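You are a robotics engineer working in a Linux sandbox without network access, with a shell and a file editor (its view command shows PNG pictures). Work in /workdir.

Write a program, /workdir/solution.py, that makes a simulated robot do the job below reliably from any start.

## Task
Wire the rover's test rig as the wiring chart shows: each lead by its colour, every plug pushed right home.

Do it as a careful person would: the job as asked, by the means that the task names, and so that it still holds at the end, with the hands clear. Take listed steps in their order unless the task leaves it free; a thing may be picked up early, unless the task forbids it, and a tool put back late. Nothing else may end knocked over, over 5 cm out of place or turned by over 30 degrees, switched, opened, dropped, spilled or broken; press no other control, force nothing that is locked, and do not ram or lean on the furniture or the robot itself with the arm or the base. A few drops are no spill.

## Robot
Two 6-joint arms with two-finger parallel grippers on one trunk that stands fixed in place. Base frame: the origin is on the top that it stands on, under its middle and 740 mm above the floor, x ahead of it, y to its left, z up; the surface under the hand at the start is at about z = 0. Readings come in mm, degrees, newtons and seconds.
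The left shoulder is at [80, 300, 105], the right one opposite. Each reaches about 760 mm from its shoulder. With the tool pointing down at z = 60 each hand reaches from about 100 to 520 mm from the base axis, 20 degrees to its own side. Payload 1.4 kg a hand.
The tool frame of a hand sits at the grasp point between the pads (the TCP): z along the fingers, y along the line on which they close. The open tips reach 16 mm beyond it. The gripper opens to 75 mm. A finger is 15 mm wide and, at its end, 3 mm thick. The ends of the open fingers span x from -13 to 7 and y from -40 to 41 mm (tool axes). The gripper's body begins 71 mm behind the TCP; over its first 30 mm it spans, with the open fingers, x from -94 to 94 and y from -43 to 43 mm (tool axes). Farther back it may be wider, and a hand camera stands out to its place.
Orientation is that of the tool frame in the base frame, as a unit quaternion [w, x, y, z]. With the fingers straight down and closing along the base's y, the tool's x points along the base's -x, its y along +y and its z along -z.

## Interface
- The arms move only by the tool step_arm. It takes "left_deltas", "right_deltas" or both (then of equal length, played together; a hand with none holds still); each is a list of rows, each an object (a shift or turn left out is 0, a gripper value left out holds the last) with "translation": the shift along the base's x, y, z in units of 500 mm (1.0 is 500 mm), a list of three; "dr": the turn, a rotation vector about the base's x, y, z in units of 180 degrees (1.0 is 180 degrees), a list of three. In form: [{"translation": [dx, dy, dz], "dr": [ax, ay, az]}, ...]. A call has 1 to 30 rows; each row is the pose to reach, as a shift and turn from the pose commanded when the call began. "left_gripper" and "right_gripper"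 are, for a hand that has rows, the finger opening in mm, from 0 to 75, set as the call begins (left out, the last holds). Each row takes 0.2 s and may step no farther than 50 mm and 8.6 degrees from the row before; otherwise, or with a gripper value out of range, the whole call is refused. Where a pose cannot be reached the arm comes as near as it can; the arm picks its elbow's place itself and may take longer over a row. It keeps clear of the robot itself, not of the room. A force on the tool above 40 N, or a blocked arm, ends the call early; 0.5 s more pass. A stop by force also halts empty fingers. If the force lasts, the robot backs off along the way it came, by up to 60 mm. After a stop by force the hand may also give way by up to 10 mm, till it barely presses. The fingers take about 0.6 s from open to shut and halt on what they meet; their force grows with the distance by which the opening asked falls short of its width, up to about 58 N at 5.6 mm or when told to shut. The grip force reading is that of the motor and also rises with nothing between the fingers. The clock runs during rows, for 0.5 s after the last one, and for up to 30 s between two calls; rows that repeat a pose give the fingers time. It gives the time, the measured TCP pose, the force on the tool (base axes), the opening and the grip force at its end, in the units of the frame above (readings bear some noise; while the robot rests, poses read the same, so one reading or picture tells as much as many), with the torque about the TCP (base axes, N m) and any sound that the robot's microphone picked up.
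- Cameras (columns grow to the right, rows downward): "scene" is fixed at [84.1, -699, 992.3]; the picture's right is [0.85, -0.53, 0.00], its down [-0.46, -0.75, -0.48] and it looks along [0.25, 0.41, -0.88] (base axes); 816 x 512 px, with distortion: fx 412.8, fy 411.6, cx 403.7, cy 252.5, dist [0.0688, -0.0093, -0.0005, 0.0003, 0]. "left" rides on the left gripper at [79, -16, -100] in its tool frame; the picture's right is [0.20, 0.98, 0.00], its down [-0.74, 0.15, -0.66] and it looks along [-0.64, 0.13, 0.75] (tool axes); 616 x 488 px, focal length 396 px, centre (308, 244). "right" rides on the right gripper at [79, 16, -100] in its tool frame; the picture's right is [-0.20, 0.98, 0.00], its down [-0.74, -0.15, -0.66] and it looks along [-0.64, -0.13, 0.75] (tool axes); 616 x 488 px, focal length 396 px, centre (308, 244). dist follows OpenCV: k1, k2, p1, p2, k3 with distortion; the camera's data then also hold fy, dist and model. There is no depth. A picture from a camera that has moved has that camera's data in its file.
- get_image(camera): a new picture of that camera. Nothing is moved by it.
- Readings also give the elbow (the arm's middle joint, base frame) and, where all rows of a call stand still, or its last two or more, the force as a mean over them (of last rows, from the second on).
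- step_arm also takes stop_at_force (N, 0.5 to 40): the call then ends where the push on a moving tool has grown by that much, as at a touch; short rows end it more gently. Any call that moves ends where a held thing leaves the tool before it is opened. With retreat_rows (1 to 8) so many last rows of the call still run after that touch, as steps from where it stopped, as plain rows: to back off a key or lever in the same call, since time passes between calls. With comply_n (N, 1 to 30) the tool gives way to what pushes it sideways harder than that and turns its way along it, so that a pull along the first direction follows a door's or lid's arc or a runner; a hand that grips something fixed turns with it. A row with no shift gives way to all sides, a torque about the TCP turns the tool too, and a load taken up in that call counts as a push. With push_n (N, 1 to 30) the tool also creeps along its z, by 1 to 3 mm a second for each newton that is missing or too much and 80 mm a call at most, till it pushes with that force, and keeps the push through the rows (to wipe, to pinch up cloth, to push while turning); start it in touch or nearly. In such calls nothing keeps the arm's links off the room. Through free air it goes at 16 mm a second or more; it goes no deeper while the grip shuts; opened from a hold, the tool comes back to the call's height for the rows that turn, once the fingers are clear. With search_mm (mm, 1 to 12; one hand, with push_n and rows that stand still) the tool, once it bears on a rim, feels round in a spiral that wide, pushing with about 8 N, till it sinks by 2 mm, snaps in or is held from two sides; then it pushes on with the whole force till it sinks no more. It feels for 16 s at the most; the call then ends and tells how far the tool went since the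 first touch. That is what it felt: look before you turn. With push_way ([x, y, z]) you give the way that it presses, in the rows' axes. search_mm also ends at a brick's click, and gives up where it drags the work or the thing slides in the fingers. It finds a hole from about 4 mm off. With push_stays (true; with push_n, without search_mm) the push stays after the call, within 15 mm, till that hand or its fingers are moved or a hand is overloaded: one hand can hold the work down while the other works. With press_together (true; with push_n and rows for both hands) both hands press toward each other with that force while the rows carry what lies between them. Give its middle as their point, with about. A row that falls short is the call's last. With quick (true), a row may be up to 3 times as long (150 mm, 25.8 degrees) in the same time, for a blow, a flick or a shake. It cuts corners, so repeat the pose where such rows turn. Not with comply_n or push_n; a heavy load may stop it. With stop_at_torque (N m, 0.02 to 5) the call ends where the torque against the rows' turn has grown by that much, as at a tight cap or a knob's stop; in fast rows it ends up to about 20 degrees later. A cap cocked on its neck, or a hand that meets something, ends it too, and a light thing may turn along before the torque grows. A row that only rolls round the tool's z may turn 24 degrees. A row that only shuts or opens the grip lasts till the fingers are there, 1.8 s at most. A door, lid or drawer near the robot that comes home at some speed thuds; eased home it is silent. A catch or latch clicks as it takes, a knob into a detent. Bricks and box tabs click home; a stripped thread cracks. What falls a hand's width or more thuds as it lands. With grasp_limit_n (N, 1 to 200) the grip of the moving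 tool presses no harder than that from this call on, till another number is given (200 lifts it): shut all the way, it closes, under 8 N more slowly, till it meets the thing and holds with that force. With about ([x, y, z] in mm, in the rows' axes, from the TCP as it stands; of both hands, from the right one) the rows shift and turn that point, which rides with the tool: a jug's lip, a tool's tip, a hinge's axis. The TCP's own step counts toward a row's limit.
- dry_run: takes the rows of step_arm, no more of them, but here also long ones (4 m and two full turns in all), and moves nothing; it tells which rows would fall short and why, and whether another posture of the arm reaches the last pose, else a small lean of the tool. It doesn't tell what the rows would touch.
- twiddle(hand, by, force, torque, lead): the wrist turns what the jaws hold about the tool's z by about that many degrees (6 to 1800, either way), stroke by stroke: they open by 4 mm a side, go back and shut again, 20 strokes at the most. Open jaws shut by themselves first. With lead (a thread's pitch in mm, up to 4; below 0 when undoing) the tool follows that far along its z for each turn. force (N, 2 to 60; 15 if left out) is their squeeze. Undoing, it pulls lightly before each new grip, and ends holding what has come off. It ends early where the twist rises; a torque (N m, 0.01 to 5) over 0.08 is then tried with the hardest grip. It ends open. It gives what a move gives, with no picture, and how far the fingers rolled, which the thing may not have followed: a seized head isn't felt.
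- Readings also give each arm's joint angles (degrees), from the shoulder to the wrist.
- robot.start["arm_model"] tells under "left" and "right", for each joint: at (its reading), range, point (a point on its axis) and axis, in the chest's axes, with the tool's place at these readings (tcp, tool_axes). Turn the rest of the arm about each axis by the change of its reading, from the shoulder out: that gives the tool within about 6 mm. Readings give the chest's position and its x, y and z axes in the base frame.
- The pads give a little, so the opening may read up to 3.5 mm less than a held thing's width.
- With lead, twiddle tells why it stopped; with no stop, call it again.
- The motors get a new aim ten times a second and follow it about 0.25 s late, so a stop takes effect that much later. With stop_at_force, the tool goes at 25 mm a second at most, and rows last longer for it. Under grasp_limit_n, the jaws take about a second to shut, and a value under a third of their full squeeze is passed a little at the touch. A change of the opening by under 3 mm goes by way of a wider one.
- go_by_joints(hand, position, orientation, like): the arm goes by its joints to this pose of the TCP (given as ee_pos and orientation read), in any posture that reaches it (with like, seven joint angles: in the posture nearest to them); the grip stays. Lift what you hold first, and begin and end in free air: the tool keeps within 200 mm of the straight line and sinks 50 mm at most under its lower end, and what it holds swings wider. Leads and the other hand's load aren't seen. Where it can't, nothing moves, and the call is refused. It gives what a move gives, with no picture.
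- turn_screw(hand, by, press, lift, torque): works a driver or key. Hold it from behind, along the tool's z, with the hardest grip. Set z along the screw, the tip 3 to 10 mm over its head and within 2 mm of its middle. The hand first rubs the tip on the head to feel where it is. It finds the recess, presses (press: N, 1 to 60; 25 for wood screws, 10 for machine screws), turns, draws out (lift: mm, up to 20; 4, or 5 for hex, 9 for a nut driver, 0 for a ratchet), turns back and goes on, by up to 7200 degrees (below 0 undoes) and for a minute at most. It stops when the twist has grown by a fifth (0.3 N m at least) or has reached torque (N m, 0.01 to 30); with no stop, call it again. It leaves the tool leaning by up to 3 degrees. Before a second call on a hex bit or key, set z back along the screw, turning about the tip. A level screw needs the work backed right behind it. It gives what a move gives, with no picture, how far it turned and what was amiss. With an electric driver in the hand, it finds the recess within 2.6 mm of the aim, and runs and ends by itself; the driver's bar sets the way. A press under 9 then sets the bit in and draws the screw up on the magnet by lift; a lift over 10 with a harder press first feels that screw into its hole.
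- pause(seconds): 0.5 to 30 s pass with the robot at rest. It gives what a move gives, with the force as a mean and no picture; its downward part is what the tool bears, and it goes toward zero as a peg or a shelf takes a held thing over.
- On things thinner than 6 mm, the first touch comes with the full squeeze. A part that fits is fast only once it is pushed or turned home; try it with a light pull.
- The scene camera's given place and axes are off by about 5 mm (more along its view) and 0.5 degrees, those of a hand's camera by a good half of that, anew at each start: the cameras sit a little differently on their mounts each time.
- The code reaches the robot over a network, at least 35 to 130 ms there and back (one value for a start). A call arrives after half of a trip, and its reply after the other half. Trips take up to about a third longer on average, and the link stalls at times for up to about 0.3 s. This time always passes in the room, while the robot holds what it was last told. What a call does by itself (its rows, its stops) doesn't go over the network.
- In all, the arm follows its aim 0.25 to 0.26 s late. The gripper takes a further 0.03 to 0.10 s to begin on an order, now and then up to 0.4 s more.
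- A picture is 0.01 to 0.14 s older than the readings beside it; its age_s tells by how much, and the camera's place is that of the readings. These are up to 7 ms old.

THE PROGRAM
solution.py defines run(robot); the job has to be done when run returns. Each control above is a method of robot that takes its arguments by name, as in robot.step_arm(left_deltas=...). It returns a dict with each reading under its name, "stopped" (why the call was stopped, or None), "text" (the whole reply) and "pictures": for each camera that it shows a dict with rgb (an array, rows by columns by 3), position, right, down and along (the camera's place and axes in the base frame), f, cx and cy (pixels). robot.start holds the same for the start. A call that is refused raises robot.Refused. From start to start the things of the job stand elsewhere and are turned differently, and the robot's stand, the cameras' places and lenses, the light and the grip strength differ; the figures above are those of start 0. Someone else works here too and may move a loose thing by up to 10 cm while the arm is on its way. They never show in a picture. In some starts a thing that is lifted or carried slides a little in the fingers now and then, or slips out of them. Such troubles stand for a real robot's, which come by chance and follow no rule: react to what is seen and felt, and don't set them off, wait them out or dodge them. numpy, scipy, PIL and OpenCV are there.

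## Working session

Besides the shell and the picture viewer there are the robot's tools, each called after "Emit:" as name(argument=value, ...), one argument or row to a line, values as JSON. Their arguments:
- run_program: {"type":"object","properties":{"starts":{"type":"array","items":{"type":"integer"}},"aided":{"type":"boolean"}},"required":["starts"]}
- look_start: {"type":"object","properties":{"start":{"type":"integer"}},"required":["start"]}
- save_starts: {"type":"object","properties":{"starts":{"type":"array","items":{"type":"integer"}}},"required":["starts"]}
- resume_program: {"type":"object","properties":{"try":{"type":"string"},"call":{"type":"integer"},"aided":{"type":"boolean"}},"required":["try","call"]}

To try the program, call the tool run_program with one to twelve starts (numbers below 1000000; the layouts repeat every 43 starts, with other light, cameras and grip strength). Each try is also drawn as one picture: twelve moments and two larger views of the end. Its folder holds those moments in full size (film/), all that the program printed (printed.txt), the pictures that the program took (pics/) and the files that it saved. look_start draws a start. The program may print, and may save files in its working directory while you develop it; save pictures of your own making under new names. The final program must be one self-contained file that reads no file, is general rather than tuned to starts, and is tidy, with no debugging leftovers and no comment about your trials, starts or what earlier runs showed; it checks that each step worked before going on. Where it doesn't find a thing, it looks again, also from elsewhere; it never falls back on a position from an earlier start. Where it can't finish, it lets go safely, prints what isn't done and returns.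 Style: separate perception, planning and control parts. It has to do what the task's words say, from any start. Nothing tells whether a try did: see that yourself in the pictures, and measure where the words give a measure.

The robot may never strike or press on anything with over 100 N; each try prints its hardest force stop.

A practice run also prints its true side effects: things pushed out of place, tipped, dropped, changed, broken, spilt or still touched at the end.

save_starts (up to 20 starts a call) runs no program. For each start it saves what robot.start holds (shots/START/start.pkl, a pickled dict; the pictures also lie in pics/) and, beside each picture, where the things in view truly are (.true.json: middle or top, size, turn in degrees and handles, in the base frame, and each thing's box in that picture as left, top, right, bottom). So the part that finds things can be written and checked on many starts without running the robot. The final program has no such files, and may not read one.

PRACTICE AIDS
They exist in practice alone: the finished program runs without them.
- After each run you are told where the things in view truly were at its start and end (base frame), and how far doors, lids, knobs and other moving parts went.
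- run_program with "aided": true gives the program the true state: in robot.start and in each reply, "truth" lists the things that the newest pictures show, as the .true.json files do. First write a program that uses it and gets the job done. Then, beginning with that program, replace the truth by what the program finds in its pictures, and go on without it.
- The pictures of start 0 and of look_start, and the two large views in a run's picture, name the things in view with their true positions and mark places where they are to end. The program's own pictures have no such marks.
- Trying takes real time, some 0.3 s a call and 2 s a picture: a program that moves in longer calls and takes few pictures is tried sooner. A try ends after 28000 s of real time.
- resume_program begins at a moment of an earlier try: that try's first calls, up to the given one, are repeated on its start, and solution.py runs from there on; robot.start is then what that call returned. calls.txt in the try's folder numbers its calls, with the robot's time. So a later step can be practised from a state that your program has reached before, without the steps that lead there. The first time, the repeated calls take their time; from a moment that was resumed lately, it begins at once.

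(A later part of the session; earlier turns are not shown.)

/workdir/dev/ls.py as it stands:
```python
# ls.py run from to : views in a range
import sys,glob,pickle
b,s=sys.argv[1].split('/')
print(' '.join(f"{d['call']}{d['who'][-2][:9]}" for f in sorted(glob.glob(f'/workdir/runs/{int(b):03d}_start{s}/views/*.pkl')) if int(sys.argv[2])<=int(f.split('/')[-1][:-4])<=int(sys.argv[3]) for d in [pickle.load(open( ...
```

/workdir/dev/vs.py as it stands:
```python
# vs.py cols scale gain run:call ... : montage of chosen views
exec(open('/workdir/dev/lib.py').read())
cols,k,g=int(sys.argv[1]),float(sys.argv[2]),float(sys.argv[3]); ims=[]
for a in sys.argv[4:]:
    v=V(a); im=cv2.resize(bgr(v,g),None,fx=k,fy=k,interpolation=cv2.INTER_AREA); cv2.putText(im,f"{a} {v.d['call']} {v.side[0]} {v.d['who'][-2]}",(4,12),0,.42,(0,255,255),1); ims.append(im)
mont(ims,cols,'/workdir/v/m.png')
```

```bash
cd /workdir; awk -F'[][]' '$2>=860' runs/048_start38/log.txt | cut -c1-200 | head -90; grep -h -E "UNDER|TURN" runs/048_*/log.txt | cut -c1-140
```

```text
[867]      aim [0.4 0.2] h 3.4 lean 1.2 lower True -0.8
[868]       press -1.0 3 step 2.8 depth 4.3 w 10.6 F [4.6, 3.1, 4.2] turn [ 0.3 -0.2 -0.2]
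[869]       press -1.0 7 step 2.7 depth 7.0 w 10.6 F [0.1, 1.2, 11.2] turn [ 0.1 -0.3 -0.1]
[870]    ! heard: snap
[870]       press -1.0 11 step 4.4 depth 11.4 w 10.6 F [0.6, -0.1, 14.5] turn [-0.  -0.1  0.1]
[871]       press -1.0 15 step 0.2 depth 11.7 w 10.6 F [2.0, 3.0, 16.9] turn [ 0.4 -0.4 -0.1]
[872]       press -1.0 19 step 1.5 depth 13.2 w 10.6 F [1.3, -0.5, 24.3] turn [ 0.1 -0.4  0. ]
[873]     PUSH True red B slant 3.2 s 13.1 x 7.5 y 0.3 sc 0.91 t1293 w3074 c77
[876]     gap B red -0.25 true y0.0 y0.0 r0.0 r0.0 w0.0 w0.0 g0.0 g0.0
[877] > push_again right red 5
[886]       press -1.0 3 step 0.3 depth 15.0 w 11.4 F [-0.6, -1.3, 8.0] turn [ 0.2  0.  -0.1]
[887]       press -1.0 7 step 0.3 depth 15.3 w 11.4 F [0.6, 0.7, 14.1] turn [ 0.  -0.2 -0. ]
[888]       press -1.0 11 step 0.4 depth 15.8 w 11.4 F [-0.4, 0.1, 17.7] turn [ 0.  -0.1 -0. ]
[889]       press -1.0 15 step 0.3 depth 16.0 w 11.4 F [1.1, 2.7, 21.2] turn [ 0.  -0.1 -0.1]
[893]     gap LEFT MOTOR red -1.0 true y0.0 y0.0 r0.0 r0.0 w0.0 w0.0 g0.0 g0.0
[894]   < push_again -1.00 1s
[894] WIRED red twist 4 yaws [122.0, -7.0] z (85.0, 105.0) | y65 r85 w72 g65
[894] search [blue[135. 205.   2.] rig[-381.  -26.] y-156 d-0 s0.95 blue[408. 329.   2.] rig[-475.  259.] y20 d0 s0.88]
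[894] > pick left blue[135. 205.   2.] rig[-381.  -26.] y-156 d-0 s0.95 G(left t0 toward)
[897]   SETBACK in pick the blue plug is not where it was seen
[897] ** Trying again: the blue plug is not where it was seen. t1331 w3145 c79
[903] rig [ 201.6 -170.9    0. ] -84
[908] search [blue[399. 320.   3.] rig[-467.  249.] y62 d0 s0.94 blue[179. 129.   2.] rig[-300.   10.] y-159 d-0 s0.84]
[908] > pick right blue[179. 129.   2.] rig[-300.   10.] y-159 d-0 s0.84 G(right t7 toward)
[920]   < pick [blue[185. 127.   9.] rig[-298.   16.] y-159 d0 s0.95 G(right t0 toward)] 1s
[920] > lay_down right blue[185. 127.   9.] rig[-298.   16.] y-159 d0 s0.95 G(right t0 toward) blue[72. 92.  6.] rig[-275. -100.] y160 d-0 s0.00
[925] search [blue[72. 92.  6.] rig[-275. -100.] y160 d-0 s0.00 blue[312. 259.   3.] rig[-416.  156.] y35 d0 s0.00]
[925] > pick right blue[72. 92.  6.] rig[-275. -100.] y160 d-0 s0.00 G(right t28 away)
[935]   < pick [blue[68. 92.  4.] rig[-276. -105.] y165 d-0 s0.31 G(right t28 away)] 1s
[935] > lay_out right L(E end [267.  44.] land [324. 111.]) 335
[938]   swivel S([170.  10.   0.] y81 a-62 t31)
[957]    sits False slant 1.8 s 9.3 x 11.0 y 1.1 sc 0.37
[957]   swivel S([170.  10.   0.] y81 a-45 t31)
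[975]    sits True slant 39.5 s 20.0 x 13.2 y 0.3 sc 0.93
[977]     approach slant 39.7 s 20.0 x 13.2 y 0.3 sc 0.96 turn -29
[1020]      aim [-0.5 -2.1] h 9.4 lean 3.7 lower True -0.0
[1021]       press 1.0 3 step 5.1 depth -28.1 w 11.3 F [0.5, -0.3, -4.9] turn [ 0.5 -0.6  0.3]
[1022]       press 1.0 7 step 12.4 depth -40.5 w 11.3 F [-0.9, -3.8, -3.3] turn [-1.1 -3.   0.1]
[1025]     approach slant 39.9 s 20.1 x 12.9 y 0.3 sc 0.91 turn -29
[1049]      aim [-0.1 -0.2] h 7.7 lean 3.5 lower True -0.6
[1050]       press 1.0 3 step 2.9 depth -25.3 w 11.3 F [-1.1, -1.0, -3.9] turn [ 0.2 -0.3  0.1]
[1051]       press 1.0 7 step 9.9 depth -35.3 w 11.3 F [-0.7, -2.3, -4.7] turn [-0.6 -2.6 -0.2]
[1054]     approach slant 39.6 s 20.0 x 13.2 y 0.3 sc 0.88 turn -29
[1077]      aim [0.8 0.4] h 8.2 lean 4.0 lower True -0.1
[1078]       press 1.0 3 step 2.7 depth -25.6 w 11.3 F [-1.9, -0.8, -3.6] turn [ 0.3 -0.3 -0.1]
[1079]       press 1.0 7 step 9.2 depth -34.8 w 11.3 F [-0.1, -4.9, -4.1] turn [-0.2 -2.4 -0.2]
[1082]     approach slant 28.5 s 16.1 x 13.6 y 0.4 sc 0.51 turn -30
[1105]      aim [0.8 0.9] h 8.7 lean 4.0 lower True -0.4
[1106]       press 1.0 3 step 1.7 depth -20.5 w 11.3 F [-2.3, -2.5, -5.1] turn [ 0.1 -0.1  0.1]
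[1107]       press 1.0 7 step 10.6 depth -31.2 w 11.3 F [-1.6, 0.8, -4.7] turn [ 1.1 -2.9 -0.4]
[1108] ** Trying again: the blue plug would not go into socket E. t1627 w3837 c95
[1110] > put_down right L(E end [267.  45.] land [324. 112.])
[1116] rig [ 201.4 -170.7    0. ] -84
[1120] search [blue[ 256. -417.    7.] rig[251.  28.] y153 d1 s0.92]
[1120] > pick right blue[ 256. -417.    7.] rig[251.  28.] y153 d1 s0.92 G(right t7 toward)
[1135]   < pick [blue[ 257. -417.    9.] rig[251.  29.] y151 d3 s0.92 G(right t7 toward)] 0s
[1135] > lay_down right blue[ 257. -417.    9.] rig[251.  29.] y151 d3 s0.92 G(right t7 toward) blue[ 181. -495.    6.] rig[320. -55.] y160 d-0 s0.00
[1140] search [blue[ 181. -495.    6.] rig[320. -55.] y160 d-0 s0.00 blue[ 469. -542.    9.] rig[397. 227.] y-9 d-1 s0.00]
[1140] > pick right blue[ 469. -542.    9.] rig[397. 227.] y-9 d-1 s0.00 G(right t28 away)
[1142]   SETBACK in pick the blue plug is not where it was seen
[1142] ** Trying again: the blue plug is not where it was seen. t1680 w3927 c97
[1144] rig [ 201.6 -171.     0. ] -84
[1150] search [blue[ 182. -498.    4.] rig[323. -55.] y140 d-0 s0.94]
[1150] > pick right blue[ 182. -498.    4.] rig[323. -55.] y140 d-0 s0.94 G(right t7 toward)
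[1164]   < pick [blue[ 184. -497.    7.] rig[322. -52.] y140 d0 s0.94 G(right t7 toward)] 0s
[1164] > lay_down right blue[ 184. -497.    7.] rig[322. -52.] y140 d0 s0.94 G(right t7 toward) blue[ 216. -401.    6.] rig[230. -10.] y120 d-0 s0.00
[1169] search [blue[ 216. -401.    6.] rig[230. -10.] y120 d-0 s0.00 blue[ 377. -645.    3.] rig[490. 124.] y-57 d1 s0.00]
[1169] > pick right blue[ 377. -645.    3.] rig[490. 124.] y-57 d1 s0.00 G(right t28 away)
[1171]   SETBACK in pick the blue plug is not where it was seen
[1171] ** Trying again: the blue plug is not where it was seen. t1729 w3992 c100
[1174] rig [ 201.7 -171.     0. ] -84
[1178] search [blue[ 226. -420.    4.] rig[250.  -2.] y119 d-0 s0.94]
[1178] > pick right blue[ 226. -420.    4.] rig[250.  -2.] y119 d-0 s0.94 G(right t7 toward)
[1191]   < pick [blue[ 224. -422.    6.] rig[252.  -4.] y119 d0 s0.94 G(right t7 toward)] 1s
[1191] > lay_down right blue[ 224. -422.    6.] rig[252.  -4.] y119 d0 s0.94 G(right t7 toward) blue[ 171. -406.    6.] rig[230. -55.] y100 d-0 s0.00
[1196] search [blue[ 171. -406.    6.] rig[230. -55.] y100 d-0 s0.00 blue[ 344. -641.    3.] rig[483.  91.] y-54 d1 s0.00]
[1196] > pick right blue[ 344. -641.    3.] rig[483.  91.] y-54 d1 s0.00 G(right t28 away)
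[1198]   SETBACK in pick the blue plug is not where it was seen
[1198] ** Trying again: the blue plug is not where it was seen. t1776 w4058 c102
[1201] rig [ 201.7 -171.1    0. ] -84
[1220]    (not registered)
[1256]    (not registered)
[1256] search []
[1256] ** Trying again: the blue lead was not found. t1887 w4190 c109
[1259] rig [ 200.4 -170.6    0. ] -83
[1278]    (not registered)
[1312] search []
[1312] ** Trying again: the blue lead was not found. t1997 w4330 c116
[1315] rig [ 199.6 -170.1    0. ] -83
[1366] search []
[763] UNDER B 2.75 ('yellow', 134) true y0.0 y0.0 r3.0 r0.0 w0.0 w0.0 g0.0 g0.0
[787] TURN yellow 110.0 twist -156 yaws [174.0, -51.0] z (65.0, 102.0) | y65 r91 w71 g78 t1175 w3159 c66
[854] UNDER B 0.25 None true y0.0 y0.0 r0.0 r0.0 w0.0 w0.0 g0.0 g0.0
[272] UNDER TILT SENSOR 2.25 None true y0.0 y3.0
[350] UNDER TILT SENSOR 0.0 None true y0.0 y0.0
[549] UNDER C 1.75 ('green', 70) true y0.0 y0.0 w2.0 g0.0 g0.0
[572] TURN green -110.0 twist 135 yaws [68.0, -179.0] z (60.0, 96.0) | y66 w71 g60 t794 w2132 c45
[637] UNDER C -0.25 None true y0.0 y0.0 w0.0 g0.0 g0.0
```

View /workdir/runs/048_start24/film.png

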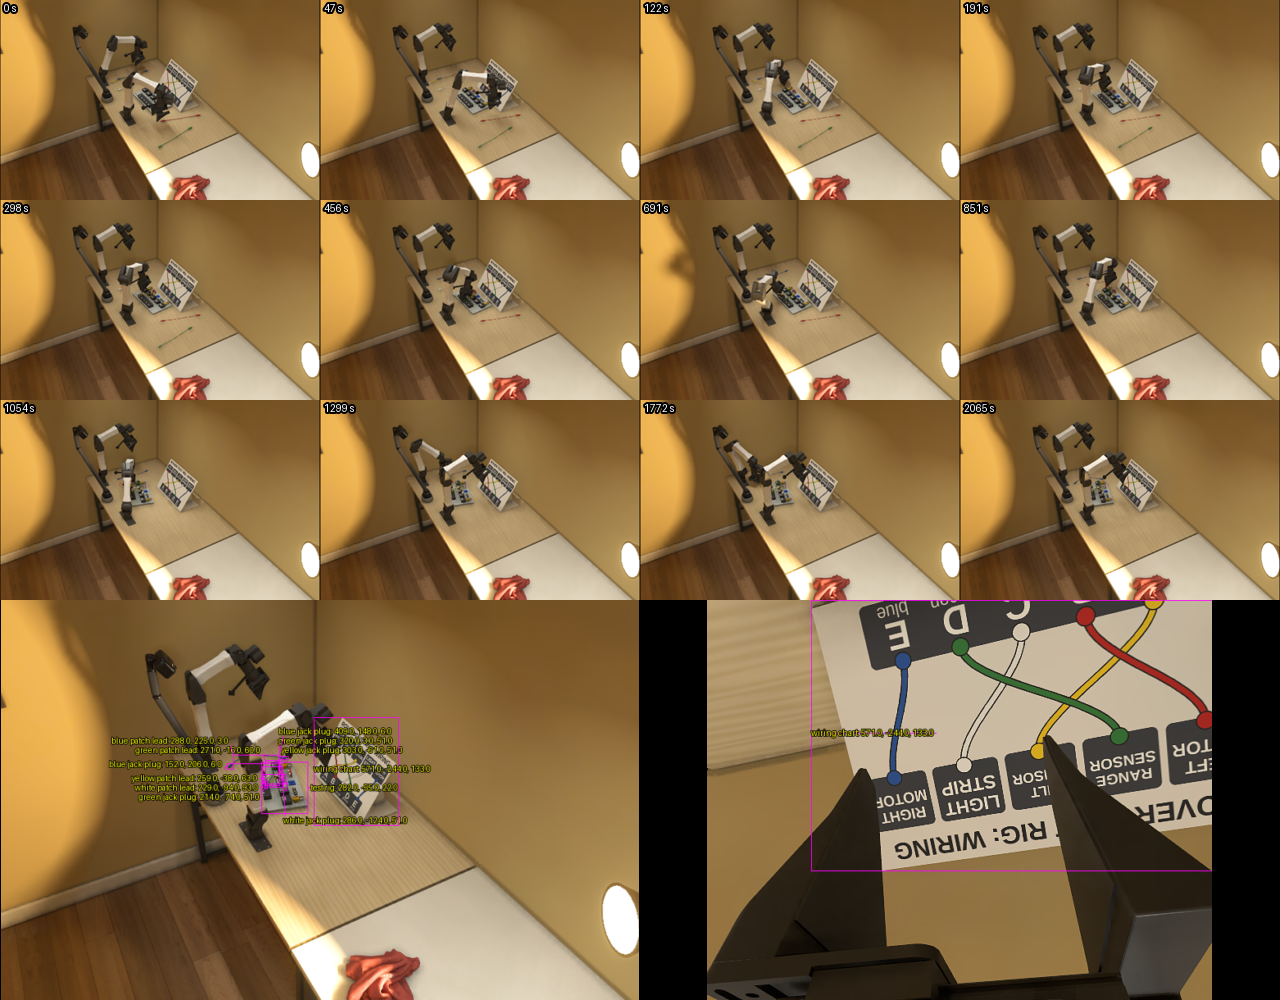

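```bash
cd /workdir; grep -h -A12 "> unplug" runs/048_*/log.txt | grep -E "unplug|press|pop|stands" | cut -c1-150; cd dev; python3 ls.py 48/38 950 1200;  python3 ls.py 48/24 650 690; python3 vs.py 3 0.7 1.5 48/24:657 48/24:679 48/38:957 48/38:975 48/38:977 48/38:1025 48/38:1082 48/38:1150 48/38:1178 2>&1 | tail -1; sed -n 1,3p ../runs/048_start38/calls.txt; sed -n 976,1022p ../runs/048_start38/calls.txt | cut -c1-150
```

```text
[657] > unplug right red 5
[674]       press 1.0 3 step 0.8 depth -16.4 w 11.3 F [-3.5, -1.5, -10.0] turn [ 0.  0. -0.]
[675]       press 1.0 7 step 0.5 depth -16.9 w 11.3 F [-2.3, -1.5, -12.4] turn [ 0.1 -0.1  0. ]
[676]       press 1.0 11 step 2.4 depth -19.3 w 11.4 F [-1.4, 0.6, -13.5] turn [ 0.2 -0.1 -0.1]
[677]       press 1.0 15 step 9.9 depth -29.2 w 11.4 F [-0.8, -1.4, -13.4] turn [ 0.4 -0.8  0.2]
[679]    rig stands True
[679]   < unplug red[ 1.  0. 10.] rig[-226. -258.] y0 d-78 s1.00 1s
[762] > unplug right red 5
[770]       press 1.0 3 step 0.9 depth -15.2 w 11.4 F [-1.9, -0.4, -10.2] turn [ 0.  -0.1 -0. ]
[771]       press 1.0 7 step 1.9 depth -17.1 w 11.4 F [-2.7, -0.4, -12.5] turn [ 0.1 -0.1 -0.1]
[772]       press 1.0 11 step 4.7 depth -21.8 w 11.4 F [-1.6, 0.4, -12.5] turn [0.1 0.  0. ]
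[773]    ! heard: pop
[773]       press 1.0 15 step 36.9 depth -58.6 w 11.4 F [0.7, -0.4, -1.5] turn [ 3.8 -4.8  0.2]
[774]   < unplug red[ 1.  0. 10.] rig[-277. -208.] y0 d-78 s1.00 1s
[799]       press -1.0 3 step 3.7 depth 6.7 w 11.3 F [6.1, 2.6, 5.2] turn [0.1 0.1 0.1]
[800]       press -1.0 7 step 1.8 depth 8.5 w 11.3 F [3.7, 1.5, 9.9] turn [0.1 0.1 0.1]
[787] > unplug right red 1
[798]       press 1.0 3 step 0.7 depth -19.8 w 11.1 F [-0.8, 0.9, -8.9] turn [ 0.2  0.  -0.1]
[799]    ! heard: pop
[799]       press 1.0 7 step 10.8 depth -30.6 w 11.1 F [0.1, -2.2, -4.5] turn [ 1.  -0.8  0.2]
[800]   < unplug red[ 1.  0. 10.] rig[-175. -225.] y0 d-78 s1.00 1s
[839]       press -1.0 3 step 2.9 depth 5.1 w 11.1 F [4.8, 3.0, 5.1] turn [ 0.  -0.3 -0. ]
[840]       press -1.0 7 step 3.7 depth 8.9 w 11.1 F [2.2, -1.4, 11.4] turn [ 0.1 -0.2  0.1]
[272] > unplug right yellow 7
[283]       press 1.0 3 step 1.0 depth -17.7 w 11.3 F [0.8, 0.1, -9.0] turn [ 0.1 -0.1 -0.1]
[284]       press 1.0 7 step 0.3 depth -18.0 w 11.3 F [3.4, -0.2, -11.3] turn [-0.  -0.2 -0. ]
[285]       press 1.0 11 step 16.6 depth -34.7 w 11.3 F [0.3, -0.8, -3.4] turn [ 3.5 -1.8  0.4]
[287]    rig stands True
[287]   < unplug yellow[ 1.  0. 10.] rig[-148. -243.] y0 d-78 s1.00 1s
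[334]       press -1.0 3 step 1.9 depth 4.7 w 11.4 F [1.7, -1.1, 5.9] turn [ 1.1 -0.  -0.2]
[572] > unplug right white 2
[580]       press 1.0 3 step 0.5 depth -17.4 w 11.4 F [0.2, -1.5, -8.7] turn [-0.  0. -0.]
[581]       press 1.0 7 step 0.3 depth -17.7 w 11.4 F [-1.8, -1.4, -12.9] turn [ 0.1  0.  -0.1]
[582]    ! heard: pop
[582]       press 1.0 11 step 17.8 depth -35.5 w 11.4 F [-0.4, -0.1, -3.7] turn [ 1.3 -2.1  0.4]
[583]   < unplug white[ 1.  0. 10.] rig[-215. -264.] y0 d-78 s1.00 1s
[622]       press -1.0 3 step 3.3 depth 6.3 w 11.4 F [6.3, 1.1, 4.7] turn [ 0.  -0.2 -0.2]
[623]       press -1.0 7 step 2.8 depth 9.1 w 11.4 F [-1.0, 0.6, 11.3] turn [-0.   0.   0.4]
957il 959swivel 975il 977il 1025il 1054il 1082il 1116<genexpr> 1118view_of 1120view_of 1122inspect 1124pick 1142inspect 1144<genexpr> 1146view_of 1148view_of 1150view_of 1152inspect 1154pick 1171inspect 1174<genexpr> 1176view_of 1178view_of 1180inspect 1182pick 1198inspect
652view_of 654view_of 657inspect 659unplug 679g 689<genexpr>
1 0.8 s go_by_joints
2 1.6 s go_by_joints
3 2.9 s step_arm
976 1472.1 s step_arm
977 1472.2 s get_image
978 1474.7 s step_arm
979 1476.3 s step_arm
980 1478.1 s step_arm
981 1479.1 s step_arm
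982 1480.1 s step_arm
983 1481.1 s step_arm
984 1482.2 s step_arm
985 1483.2 s step_arm
986 1484.2 s step_arm
987 1485.2 s step_arm
988 1486.2 s step_arm
989 1487.3 s step_arm
990 1488.3 s step_arm
991 1489.3 s step_arm
992 1490.3 s step_arm
993 1491.3 s step_arm
994 1492.3 s step_arm
995 1493.3 s step_arm
996 1494.4 s step_arm
997 1495.4 s step_arm
998 1496.4 s step_arm
999 1497.7 s step_arm
1000 1498.7 s step_arm
1001 1499.7 s step_arm
1002 1500.7 s step_arm
1003 1501.7 s step_arm
1004 1502.7 s step_arm
1005 1503.7 s step_arm
1006 1504.8 s step_arm
1007 1506.0 s step_arm
1008 1507.0 s step_arm
1009 1508.0 s step_arm
1010 1509.0 s step_arm
1011 1510.1 s step_arm
1012 1511.1 s step_arm
1013 1512.1 s step_arm
1014 1513.1 s step_arm
1015 1514.2 s step_arm
1016 1515.3 s step_arm
1017 1516.3 s step_arm
1018 1517.3 s step_arm
1019 1518.3 s step_arm
1020 1519.3 s step_arm
1021 1520.7 s step_arm
1022 1522.0 s step_arm
```

View /workdir/v/m.png

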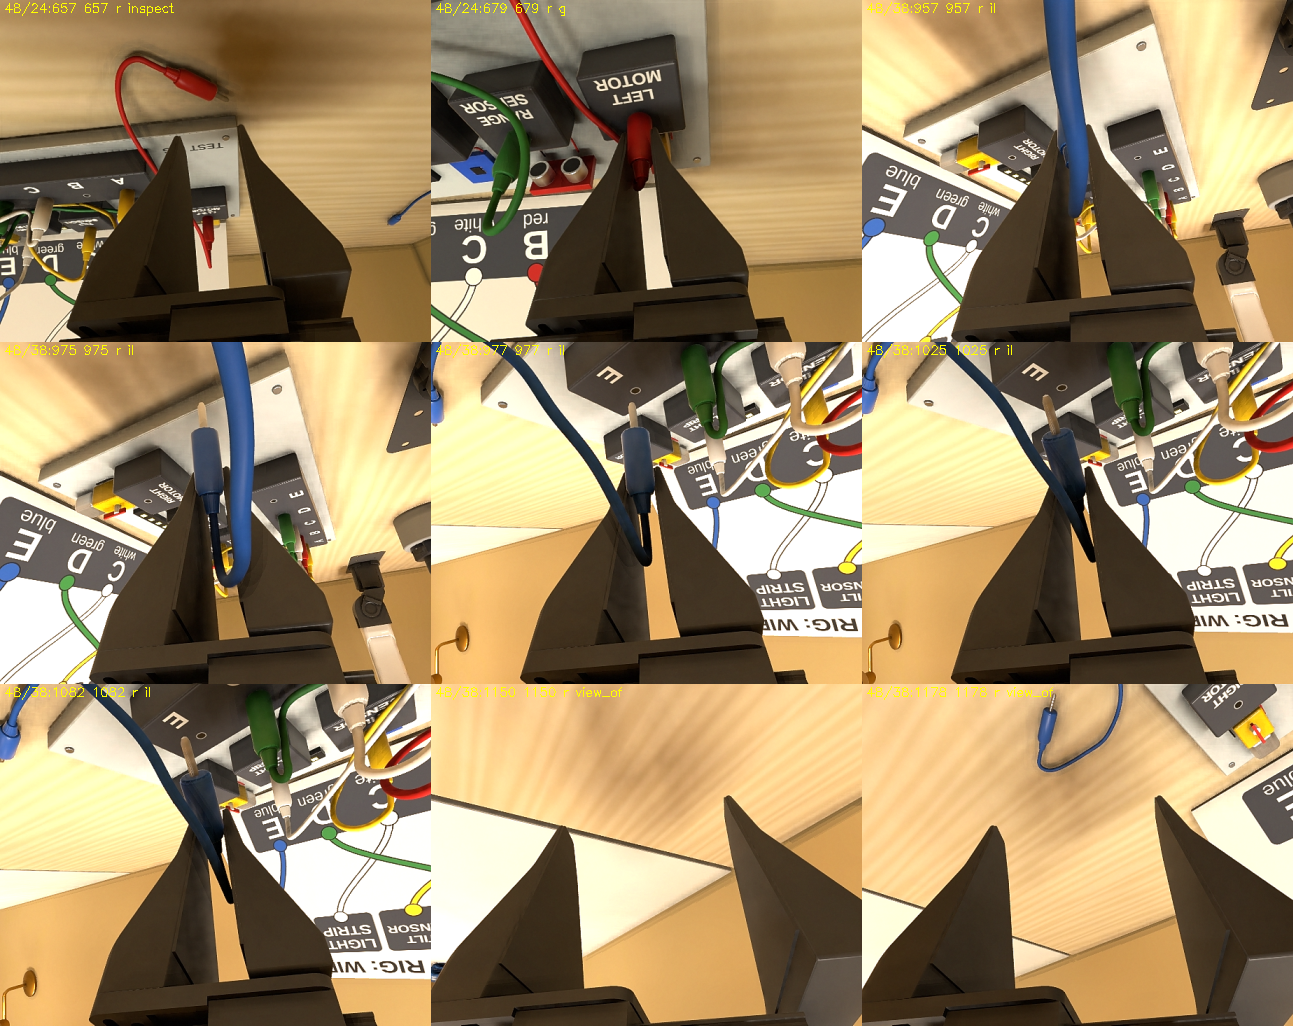

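```bash
cd /workdir && wc -l src/* && cat src/80_job.py
```

```text
   130 src/10_geometry.py
    74 src/20_kinematics.py
   109 src/30_view.py
   189 src/32_rig.py
   156 src/34_plugs.py
   152 src/35_held.py
    57 src/36_chart.py
   149 src/50_room.py
   331 src/52_planner.py
   203 src/60_arm.py
   231 src/70_scout.py
   255 src/72_hands.py
   224 src/74_insert.py
   306 src/80_job.py
  2566 total
# ======================================================================================
# The job
# ======================================================================================

class Job:
    """Wires one lead after another. After a setback it frees the hands, looks again and goes on."""

    STEPS_PER_LEAD, CHECKS = 16, 10
    PATIENCE = 3300                   # seconds after which no new step is begun
    SWING = 110                       # a plug is turned so far to swing its lead away
    SWEEPS = (0, 0, 35, 180, -35)     # from the way that suggests itself, the ways in which a socket is swept

    def __init__(self, robot):
        self.link = Link(robot)
        calibration = Calibration()
        self.arms = {side: Arm(self.link, side, calibration) for side in SIDES}
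        self.room = Room(calibration)
        self.planner = Planner(self.room)
        self.scout = Scout(self.arms, self.room, self.planner)
        self.handler = Handler(self.scout)
        self.wiring, self.layouts, self.in_hand = None, {}, None
        self.hints = {colour: [] for colour in COLOURS}
        self.steps = dict.fromkeys(COLOURS, 0)
        self.misses = dict.fromkeys(COLOURS, 0)
        self.reseats, self.swings = [0] * len(SOCKETS), [0] * len(SOCKETS)
        self.blocked, self.pushed_again, self.pops_explained = set(), set(), 0

    @property
    def worker(self):
        return self.scout.worker

    def unfinished(self):
        """The leads that are not wired yet, in the order of work: one that is begun, then from the middle out."""
        def rank(colour):
            return (self.steps[colour] // 8, self.room.anchor(colour) is None,
                    abs(SOCKETS[max(self.wiring[colour]), 0]))
        return sorted((colour for colour, sockets in self.wiring.items()
                       if any(self.room.seated.get(socket) != colour for socket in sockets)), key=rank)

    def run(self):
        self.survey()
        for _ in range(self.CHECKS):
            self.wire()
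            if self.check():
                break
        else:
            raise GiveUp("not every plug was seen to be right home")
        if self.unfinished():
            raise GiveUp("there were too many setbacks")

    def mind_time(self):
        if self.link.reply["time"] > self.PATIENCE:
            raise GiveUp("it has taken too long")

    def survey(self):
        self.scout.measure_cameras()
        self.scout.find_rig()
        self.scout.calibrate()
        self.wiring = self.scout.read_chart()
        self.scout.calibrate_helper()
        self.scout.search(COLOURS, self.scout.table_spots())

    def wire(self):
        while self.unfinished() and self.steps[self.unfinished()[0]] < self.STEPS_PER_LEAD:
            self.mind_time()
            colour = self.unfinished()[0]
            self.steps[colour] += 1
            try:
                if self.room.anchor(colour) is None:
                    self.first_end(colour)
                else:
                    self.second_end(colour)
            except Setback as setback:
                self.recover(colour, setback)

    def check(self):
        """Look at the seated plugs and see to the doubtful ones; tell whether there were none.

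        Each lead's first plug is pushed again, since the lead has tugged at it, and after a stray pop all are.
        """
        stray_pop, self.pops_explained = self.link.count("pop") > self.pops_explained, self.link.count("pop")
        sound = True
        for socket, gap in self.scout.seated_gaps().items():
            colour = self.room.seated[socket]
            doubtful = gap is None or gap > LOOSE_GAP or socket == self.room.anchor(colour)
            try:
                if stray_pop or (doubtful and socket not in self.pushed_again):
                    sound = False
                    self.push_again(colour, socket)
                elif self.unblock(colour, socket, gap):
                    return False
            except Setback as setback:
                self.recover(colour, setback)
                return False
        return sound

    def first_end(self, colour):
        """Seat one end of a loose lead, or bring the lead within the worker's reach."""
        self.scout.search([colour], self.hints[colour] + self.scout.table_spots())
        ends = self.room.plugs[colour]
        if not ends:
            self.room.troubles[colour] = []
            raise Setback(f"the {colour} lead was not found")
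        choices = [(grasp, end) for end in ends for grasp in [self.work_grasp(end)] if grasp]
        if not choices:
            return self.relay(colour, ends)
        grasp, end = min(choices, key=lambda choice: choice[0].cost + 2 * self.room.trouble(choice[1])
                         + max(0, 30 - self.room.crowding(colour, choice[1].middle)) / 10)
        layout = self.plan_layout(colour, self.wiring[colour])
        slant = self.take(end, grasp)
        self.handler.lay_out(self.worker, layout, HANG_HEIGHT)
        self.seat(self.swivel(colour, layout.socket, slant))

    def second_end(self, colour):
        """Seat the free end of a lead; if it cannot be taken as it lies, lay it or the whole lead down anew."""
        anchor, layout = self.room.anchor(colour), self.layout_of(colour)
        for distance in (240, 310):
            self.scout.search([colour], self.scout.tether_spots(anchor, layout.free_end.middle), distance)
        ends = self.room.plugs[colour]
        can_swivel = self.planner.swivel(self.worker.side, PICK_SLANTS[0], layout, True) is not None
        if not ends or not can_swivel or self.misses[colour] >= 4:
            return self.lay_out_anew(colour, anchor)
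        grasp = self.work_grasp(ends[0])
        if grasp is None:
            return self.rearrange(ends[0], anchor)
        socket = next(socket for socket in self.wiring[colour] if socket != anchor)
        self.seat(self.swivel(colour, socket, self.take(ends[0], grasp)))
        if anchor not in self.pushed_again:
            self.push_again(colour, anchor)

    def push_again(self, colour, socket):
        self.handler.push_again(self.worker, colour, socket)
        self.pushed_again.add(socket)

    def work_grasp(self, plug):
        return self.planner.grasp(self.worker.side, plug, True) if self.room.trouble(plug) < 2 else None

    def relay(self, colour, ends):
        plan = self.planner.relay(self.worker.side, ends)
        if plan is None:
            for end in ends:
                self.room.note_trouble(end)
            raise Setback(f"neither arm reaches the {colour} lead")
        end, grasp, laid, dragged = plan
        self.handler.lay_down(self.arms[grasp.side], *self.pick(end, grasp), laid)
        self.room.plugs[colour] = [laid] + ([dragged] if dragged else [other for other in ends if other is not end])

    def rearrange(self, end, anchor):
        plan = self.planner.rearrangement(self.worker.side, end, anchor)
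        if plan is None:
            return self.lay_out_anew(end.colour, anchor)
        grasp, layout = plan
        self.misses[end.colour] += 2
        self.handler.lay_down(self.arms[grasp.side], *self.pick(end, grasp), layout.free_end)
        self.layouts[end.colour], self.room.plugs[end.colour] = layout, []

    def lay_out_anew(self, colour, anchor):
        self.misses[colour], self.room.troubles[colour] = 0, self.room.troubles[colour][-2:]
        self.room.note_trouble(self.layouts[colour].free_end)
        layout = self.plan_layout(colour, self.wiring[colour])
        held = self.unplug(colour, anchor)
        self.handler.lay_out(self.worker, layout, UPRIGHT_HANG_HEIGHT)
        self.seat(Insertion(self.handler, self.worker, colour, layout.socket, held))

    def plan_layout(self, colour, sockets):
        layout = self.planner.layout(self.worker.side, colour, sockets)
        if layout is None:
            raise Setback(f"there is no room to lay the {colour} lead out")
        self.layouts[colour] = layout
        return layout

    def layout_of(self, colour):
        """A lead's layout; a new one if the lead has come to hang from another place."""
        anchor, layout = self.room.anchor(colour), self.layouts[colour]
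        if anchor is None:
            return layout
        span = norm((layout.free_end.middle - self.room.rig.at(SOCKETS[anchor]))[:2])
        return layout if anchor == layout.socket and abs(span - TETHER) < 25 else self.plan_layout(colour, [anchor])

    def pick(self, plug, grasp):
        try:
            return self.handler.pick(self.arms[grasp.side], plug, grasp)
        except Setback:
            self.room.note_trouble(plug)
            raise

    def take(self, plug, grasp):
        """Pick a plug up for work; give its slant in the hand."""
        plug, grasp = self.pick(plug, grasp)
        self.in_hand, self.room.plugs[plug.colour] = plug.colour, []
        return grasp.slant(plug)

    def unplug(self, colour, socket):
        pops = self.link.count("pop")
        held = self.handler.unplug(self.worker, colour, socket)
        self.pops_explained += min(self.link.count("pop") - pops, 1)
        self.in_hand, self.room.plugs[colour] = colour, []
        return held

    def swivel(self, colour, socket, slant):
        """Swivel the held plug till it sits well in the fingers; give the insertion that is to follow."""
        for _ in range(3):
            self.handler.swivel(self.worker, slant, self.layouts[colour])
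            insertion = Insertion(self.handler, self.worker, colour, socket)
            insertion.look()
            slant = slant_of(insertion.held) if insertion.held.score > 0.55 else -45
            if insertion.plug_sits_well() or slant > WORK_SLANTS[0] or (slant > -45 and grip_spot(insertion.held) < 8):
                break
        return insertion

    def seat(self, insertion):
        """Push the held plug home and let go of it."""
        colour, socket = insertion.colour, insertion.socket
        insertion.run()
        self.room.seated[socket], self.in_hand, self.misses[colour] = colour, None, 0
        self.pushed_again -= set(self.wiring[colour])
        gap = self.handler.leave_home(self.worker, colour, socket)
        if self.reseats[socket] < 4:
            self.unblock(colour, socket, gap)

    def unblock(self, colour, socket, gap):
        """Look closely at a doubtful plug, and put it in anew if it rests on something; tell whether it did."""
        if gap is not None and gap <= LOOSE_GAP and socket not in self.blocked:
            return False
        close_gap, pinch = self.handler.look_under(self.worker, colour, socket)
        gaps = [seen for seen in (gap, close_gap, close_gap) if seen is not None]
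        if np.mean(gaps or 0) < (PINCH_GAP if pinch else BLOCKED_GAP):
            self.blocked.discard(socket)
            return False
        self.blocked.add(socket)
        self.mind_time()
        self.reseat(colour, socket, *(pinch or (None, self.room.rig.R[:, 1] * (1 if socket in HUB else -1))))
        return True

    def reseat(self, colour, socket, lead, way):
        """Put a plug in anew, after moving a lead off its socket.

        The lead is first moved toward its own sockets, which raises its arch; after that, to the side where it lies.
        """
        tries, self.reseats[socket] = self.reseats[socket], self.reseats[socket] + 1
        way = rot_z(self.SWEEPS[tries % len(self.SWEEPS)]) @ way
        if lead is not None:
            inward = self.room.rig.R @ (SOCKETS[list(self.wiring[lead])].mean(axis=0) - SOCKETS[socket])
            way = -way if tries == 0 and way @ inward < 0 else way
            self.swing_away(lead, socket, way)
        insertion = Insertion(self.handler, self.worker, colour, socket, self.unplug(colour, socket))
        insertion.sweep(way)
        self.seat(insertion)

    def swing_away(self, lead, socket, way):
        """Twist a lead by its plugs, so that it strains this way where it passes a socket.

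        The part near a plug follows that plug's turn. Either plug will do, and both are turned to undo a twist.
        """
        pivots = sorted((own for own in self.wiring[lead] if own in self.room.seated),
                        key=lambda own: norm(SOCKETS[own] - SOCKETS[socket]))
        lever = self.room.rig.R @ (SOCKETS[socket] - SOCKETS[pivots[0]])
        before, self.swings[socket] = self.swings[socket], np.copysign(self.SWING, np.cross(lever, way)[2])
        pivots = pivots if self.reseats[socket] % 2 else pivots[::-1]
        for pivot in pivots[:2 if before * self.swings[socket] < 0 else 1]:
            self.handler.turn(self.worker, lead, pivot, self.swings[socket])

    def recover(self, colour, setback):
        print(f"Trying again: {setback}.")
        self.misses[colour] += 1
        if isinstance(setback, Surprise):
            return
        if isinstance(setback, Snag):
            self.in_hand = None
        self.free_hands()
        lowest = min((arm.pose.p for arm in self.arms.values()), key=lambda place: place[2])
        self.hints[colour] = [vec(lowest[0], lowest[1], BODY_RADIUS)]
        if colour in self.layouts:
            self.hints[colour].append(self.layouts[colour].free_end.middle)
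        self.room.plugs[colour] = []
        self.scout.find_rig_again()

    def free_hands(self):
        """Put down what a hand still holds, and raise the open hands."""
        colour, self.in_hand = self.in_hand, None
        for arm in self.arms.values():
            with suppress(Setback):
                if colour is not None and arm is self.worker and arm.holds_plug:
                    arm.grip_firmly()
                    self.handler.lift(arm, 100)
                    self.handler.put_down(arm, self.layout_of(colour))
            with suppress(Setback):
                if arm.opening < SOCKET_OPENING + 3 or arm.pose.p[2] < 60:
                    self.handler.let_go(arm)

    def finish(self):
        self.free_hands()
        for arm in self.arms.values():
            with suppress(Setback):
                self.scout.park(arm)


def run(robot):
    job = Job(robot)
    try:
        job.run()
        print("Every lead is wired as the chart shows.")
    except (GiveUp, Setback) as reason:
        left = COLOURS if job.wiring is None else job.unfinished()
        print(f"Not done, since {reason}. Still to be wired: {', '.join(left) or 'none'}.")
    job.finish()
```

```bash
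cd /workdir && cat src/72_hands.py
```

```text
# ======================================================================================
# Control: handling plugs
# ======================================================================================

LOOSE_GAP = 0.9                       # under a plug that needs another push
PINCH_GAP, BLOCKED_GAP = 1.1, 1.6     # under one that must be put in anew: if a lead is seen there, and if not


class Handler:
    """Picks plugs up, lays them down, swivels them in the grip, and pushes or pulls those in a socket."""

    def __init__(self, scout):
        self.scout, self.room, self.planner = scout, scout.room, scout.planner

    def inspect(self, arm, plug, pin_away):
        """Look closely at a plug; give it as it really lies, and the picture."""
        facing = plug.yaw + (0 if pin_away else 180)
        facing += 65 if wrap(heading(plug.middle - FOOT[arm.side]) - facing) > 0 else -65
        pose = self.planner.viewpoint(arm.side, arm.mount, plug.middle, 185, facing)
        if pose is None:
            raise Setback(f"there is no view of the {plug.colour} plug")
        self.scout.travel(arm, pose, GRIP_OPENING)
        view = self.scout.look(arm)
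        near = [new for new in self.scout.sight_plugs(view, plug.colour) if norm(new.middle - plug.middle) < 60]
        if not near:
            self.room.plugs[plug.colour] = [known for known in self.room.plugs[plug.colour] if known is not plug]
            raise Setback(f"the {plug.colour} plug is not where it was seen")
        return near[0], view

    def pick(self, arm, plug, grasp):
        """Take a plug in a firm grip; give it as it lay, and the grasp as it was made."""
        plug, first = self.inspect(arm, plug, grasp.pin_away)
        grasp = self.planner.regrasp(grasp, plug)
        if grasp is None:
            raise Surprise(f"the {plug.colour} plug lies out of reach")
        self.scout.travel(arm, grasp.pose(plug).shifted(UP * HOVER))
        closer = fit_plug([first, self.scout.look(arm)], plug, self.room.anchor(plug.colour) is not None)
        if closer.score > 0.25 and norm(closer.middle - plug.middle) < 20:
            plug = closer
        if grasp.for_work and grasp.slant(plug) < PICK_SLANTS[0] + 3:
            grasp = self.planner.regrasp(grasp, plug) or grasp
        pose = grasp.pose(plug)
        arm.line(pose.shifted(UP * 16), GRIP_POINT, 12)
        arm.settle(pose.shifted(UP * 16), GRIP_POINT)
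        rise = resting_height(plug.dip) - BODY_RADIUS
        self.touch_down(arm, pose.shifted(-UP * rise))
        if rise > 4:
            arm.line(arm.pose.shifted(UP * (rise - 1.5)), GRIP_POINT, 6)
        arm.grip_firmly()
        if not arm.holds_plug:
            raise Setback(f"the fingers did not close on the {plug.colour} plug alone")
        return plug, grasp

    @staticmethod
    def touch_down(arm, pose):
        """Lower the hand toward a pose, and past it, till the table stops it."""
        arm.line(pose.shifted(UP * 7), GRIP_POINT, 5)
        height = arm.pose.at(GRIP_POINT)[2]
        for depth in np.arange(-4, 14, 3):
            arm.follow([arm.joints_for(pose.shifted(-UP * depth))])
            before, height = height, arm.pose.at(GRIP_POINT)[2]
            if before - height < 1.2 and height - (pose.at(GRIP_POINT)[2] - depth) > 2:
                return

    def tow(self, arm, colour, pose):
        arm.follow(self.planner.route(arm.side, arm.joints, arm.joints_for(pose), colour))
        self.check_grip(arm, colour)

    @staticmethod
    def check_grip(arm, colour):
        if not arm.holds_plug:
            raise Setback(f"the {colour} plug slipped out of the fingers")

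    def lift(self, arm, height):
        arm.follow([self.planner.raised(arm.side, arm.joints, height)])

    def release(self, arm):
        """Open the fingers and draw them back."""
        pose = arm.pose
        arm.open(GRIP_OPENING if self.room.is_open(pose.p) else SOCKET_OPENING)
        arm.line(pose.shifted(UP * 12 - pose.R[:, 2] * 15), step=12)

    def let_go(self, arm):
        self.release(arm)
        self.lift(arm, arm.pose.p[2] + 45)

    def lay_down(self, arm, plug, grasp, laid):
        """Lay a plug that was just picked up somewhere else, towing its lead."""
        place = laid.middle * vec(1, 1, 0) + UP * resting_height(plug.dip)
        goal = grasp.pose(Plug(laid.colour, place, plug_axis(laid.yaw, plug.dip)))
        self.tow(arm, laid.colour, goal.shifted(UP * 20))
        arm.line(goal.shifted(UP * 2), GRIP_POINT, 6)
        self.let_go(arm)

    def lay_out(self, arm, layout, height):
        """Hoist the held lead and let its other end down where it is to lie; the next tow lays it down."""
        end = layout.free_end
        over = self.planner.hanging(arm.side, layout.landing, height)
        if over is None:
            raise Setback(f"there is no room to lay the {end.colour} lead out")
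        start = self.planner.raised(arm.side, arm.joints, 170)
        arm.follow([start, self.planner.hoisted(start)])
        arm.follow([self.planner.hoisted(over), over])
        arm.rest(6)
        self.check_grip(arm, end.colour)

    def put_down(self, arm, layout):
        """Leave the held plug on the table, where the layout has the free end."""
        end = layout.free_end
        grasp = self.planner.grasp(arm.side, end, True)
        if grasp is not None:
            self.tow(arm, end.colour, grasp.pose(end).shifted(UP * 26))
        self.let_go(arm)

    def grip_standing(self, arm, colour, socket, axes=None):
        """Close the fingers on the plug in a socket; give it as they hold it."""
        held = Plug(colour, GRIP_POINT, rot_y(STANDING_SLANT) @ UP, 1)
        if axes is None:
            with self.room.without(socket):
                axes = self.planner.upright(arm.side, arm.mount, held, socket)
        if axes is None:
            raise Setback(f"socket {SOCKET_NAMES[socket]} is out of reach")

        def grip_pose(rise):
            return Pose.placing(held.point(0), self.room.rig.at(SOCKETS[socket]) + UP * rise, axes)

        self.scout.travel(arm, grip_pose(HOVER), GRIP_OPENING)
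        view = arm.look()
        if not self.scout.register(view):
            raise Setback(f"socket {SOCKET_NAMES[socket]} could not be made out")
        gap = np.clip(standing_gap([gap_evidence(view, colour, self.room.rig.at(SOCKETS[socket]))]) or 0, 0, 3)
        for rise in (30, 14, gap):
            arm.line(grip_pose(rise), GRIP_POINT, 6)
            arm.settle(grip_pose(rise), GRIP_POINT, 1.5)
        arm.grip_gently()
        if arm.opening < 9 and arm.pose.p[2] > grip_pose(0).p[2] + 4:
            raise Setback(f"the fingers did not get down round the {colour} plug")
        if arm.opening < 9:
            del self.room.seated[socket]
            raise Setback(f"the {colour} plug has left socket {SOCKET_NAMES[socket]}")
        return held

    @staticmethod
    def push_home(arm, held):
        """Push a plug down its socket till it goes no further, or plainly is not in it."""
        with suppress(Setback):
            for force, step in arm.press(held.tip, -UP, uprighted(arm.pose.R, held)):
                depth = TOP - arm.pose.at(held.tip)[2]
                if (force > 10 and depth < 4.5) or (force > 14 and depth > PIN_LENGTH - 2 and step < 0.8):
                    break
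        arm.relax()

    @staticmethod
    def pull_out(arm, held):
        """Draw a plug up out of its socket; tell whether it came."""
        start = arm.pose
        for _ in arm.press(GRIP_POINT, UP, start.R):
            if arm.pose.at(held.tip)[2] > TOP - 2:
                arm.line(start.shifted(UP * max(TOP + 12 - start.at(held.tip)[2], 5)), GRIP_POINT, 6)
                return True
        arm.relax()
        return False

    def leave(self, arm, socket):
        """Let go of a plug in its socket; give the gap that is seen under it."""
        self.release(arm)
        gap = self.scout.gap_seen(arm, socket) or 0
        self.lift(arm, arm.pose.p[2] + 45)
        return gap

    def push_again(self, arm, colour, socket):
        """Push a seated plug once more; give the gap that is then seen under it."""
        self.push_home(arm, self.grip_standing(arm, colour, socket))
        return self.leave(arm, socket)

    def look_under(self, arm, colour, socket):
        """The gap under a seated plug as it is seen from close by, and the lead that runs there with the way to it."""
        free, views, evidence = self.planner.free_turns(arm.side, socket, [HOVER]), [], []
        for turn in sorted({min(free, key=lambda turn: abs(turn - best), default=0) for best in (-40, 0, 40)}):
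            self.scout.travel(arm, self.planner.over_plug(socket, turn, HOVER), GRIP_OPENING)
            view = arm.look()
            if self.scout.register(view):
                views.append(view)
                evidence.append(gap_evidence(view, colour, self.room.rig.at(SOCKETS[socket])))
        self.lift(arm, arm.pose.p[2] + 45)
        others = sorted(set(self.room.seated.values()) - {colour})
        return standing_gap(evidence), lead_at_foot(views, others, self.room.rig.at(SOCKETS[socket]))

    def turn(self, arm, colour, socket, angle):
        """Turn a seated plug in its socket by as much of an angle as there is room for, and push it again."""
        stroke = self.planner.stroke(arm.side, socket, angle)
        if stroke is None:
            return
        axes, angle = stroke
        held = self.grip_standing(arm, colour, socket, axes)
        start, hole = arm.pose, self.room.rig.at(SOCKETS[socket])
        spindle = start.local(hole)
        for part in np.linspace(0, angle, 2 + int(abs(angle) / 35))[1:]:
            arm.line(Pose.placing(spindle, hole, rot_z(part) @ start.R), spindle, load=arm.loading(spindle, -2 * UP))
        self.push_home(arm, held)
        self.leave(arm, socket)

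    def leave_home(self, arm, colour, socket):
        """Leave a plug in its socket, pushing it again if it stands proud; give the gap that remains."""
        gap = self.leave(arm, socket)
        return self.push_again(arm, colour, socket) if gap > LOOSE_GAP else gap

    def unplug(self, arm, colour, socket):
        """Pull a seated plug out; give it as the fingers hold it. If the rig comes along, it is set down again."""
        held = self.grip_standing(arm, colour, socket)
        if not arm.holds_plug:
            raise Setback(f"the fingers did not close on the {colour} plug alone")
        start, pops = arm.pose, arm.link.count("pop")
        rose = self.pull_out(arm, held)
        if rose and (arm.link.count("pop") > pops or (arm.holds_plug and self.scout.rig_stands(arm))):
            del self.room.seated[socket]
            return held
        arm.line(start, GRIP_POINT, 6)
        raise Setback(f"the {colour} plug would not come out")

    def swivel(self, arm, slant, layout):
        """Turn the held plug toward the camera: its pin bears on the rig while the hand circles round it."""
        colour = layout.free_end.colour
        plan = self.planner.swivel(arm.side, slant, layout, layout.socket in self.room.seated)
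        if plan is None:
            raise Setback(f"there is no room to swivel the {colour} plug")
        self.tow(arm, colour, plan.poses()[0].shifted(UP * 28 - level(plan.yaw) * 12))
        before = self.room.rig
        self.scout.look(arm)
        moved = self.room.rig @ before.inverse()
        poses, ahead = [moved @ pose for pose in plan.poses()], moved.R @ level(plan.yaw)
        arm.line(poses[0].shifted(-ahead * 9), PIVOT, 8)
        arm.settle(poses[0].shifted(-ahead * 9), PIVOT, 1.5)
        arm.grip_lightly()
        with suppress(Setback):
            self._circle(arm, poses, ahead)
        arm.grip_firmly()
        self.check_grip(arm, colour)
        arm.line(arm.pose.shifted(-ahead * 6))
        self.lift(arm, 85)
        self.check_grip(arm, colour)

    @staticmethod
    def _circle(arm, poses, ahead):
        """Go through the poses of a swivel, pushing ahead just hard enough to keep up with them."""
        push = 0.8
        for pose in poses:
            for _ in range(5):
                arm.follow([arm.joints_for(pose)], load=arm.loading(PIVOT, ahead * push))
                behind = (pose.at(PIVOT) - arm.pose.at(PIVOT)) @ ahead
                push = np.clip(push + np.clip(0.15 * behind, -0.5, 0.5), 0.3, 3.5)
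                if behind < 3:
                    break
```

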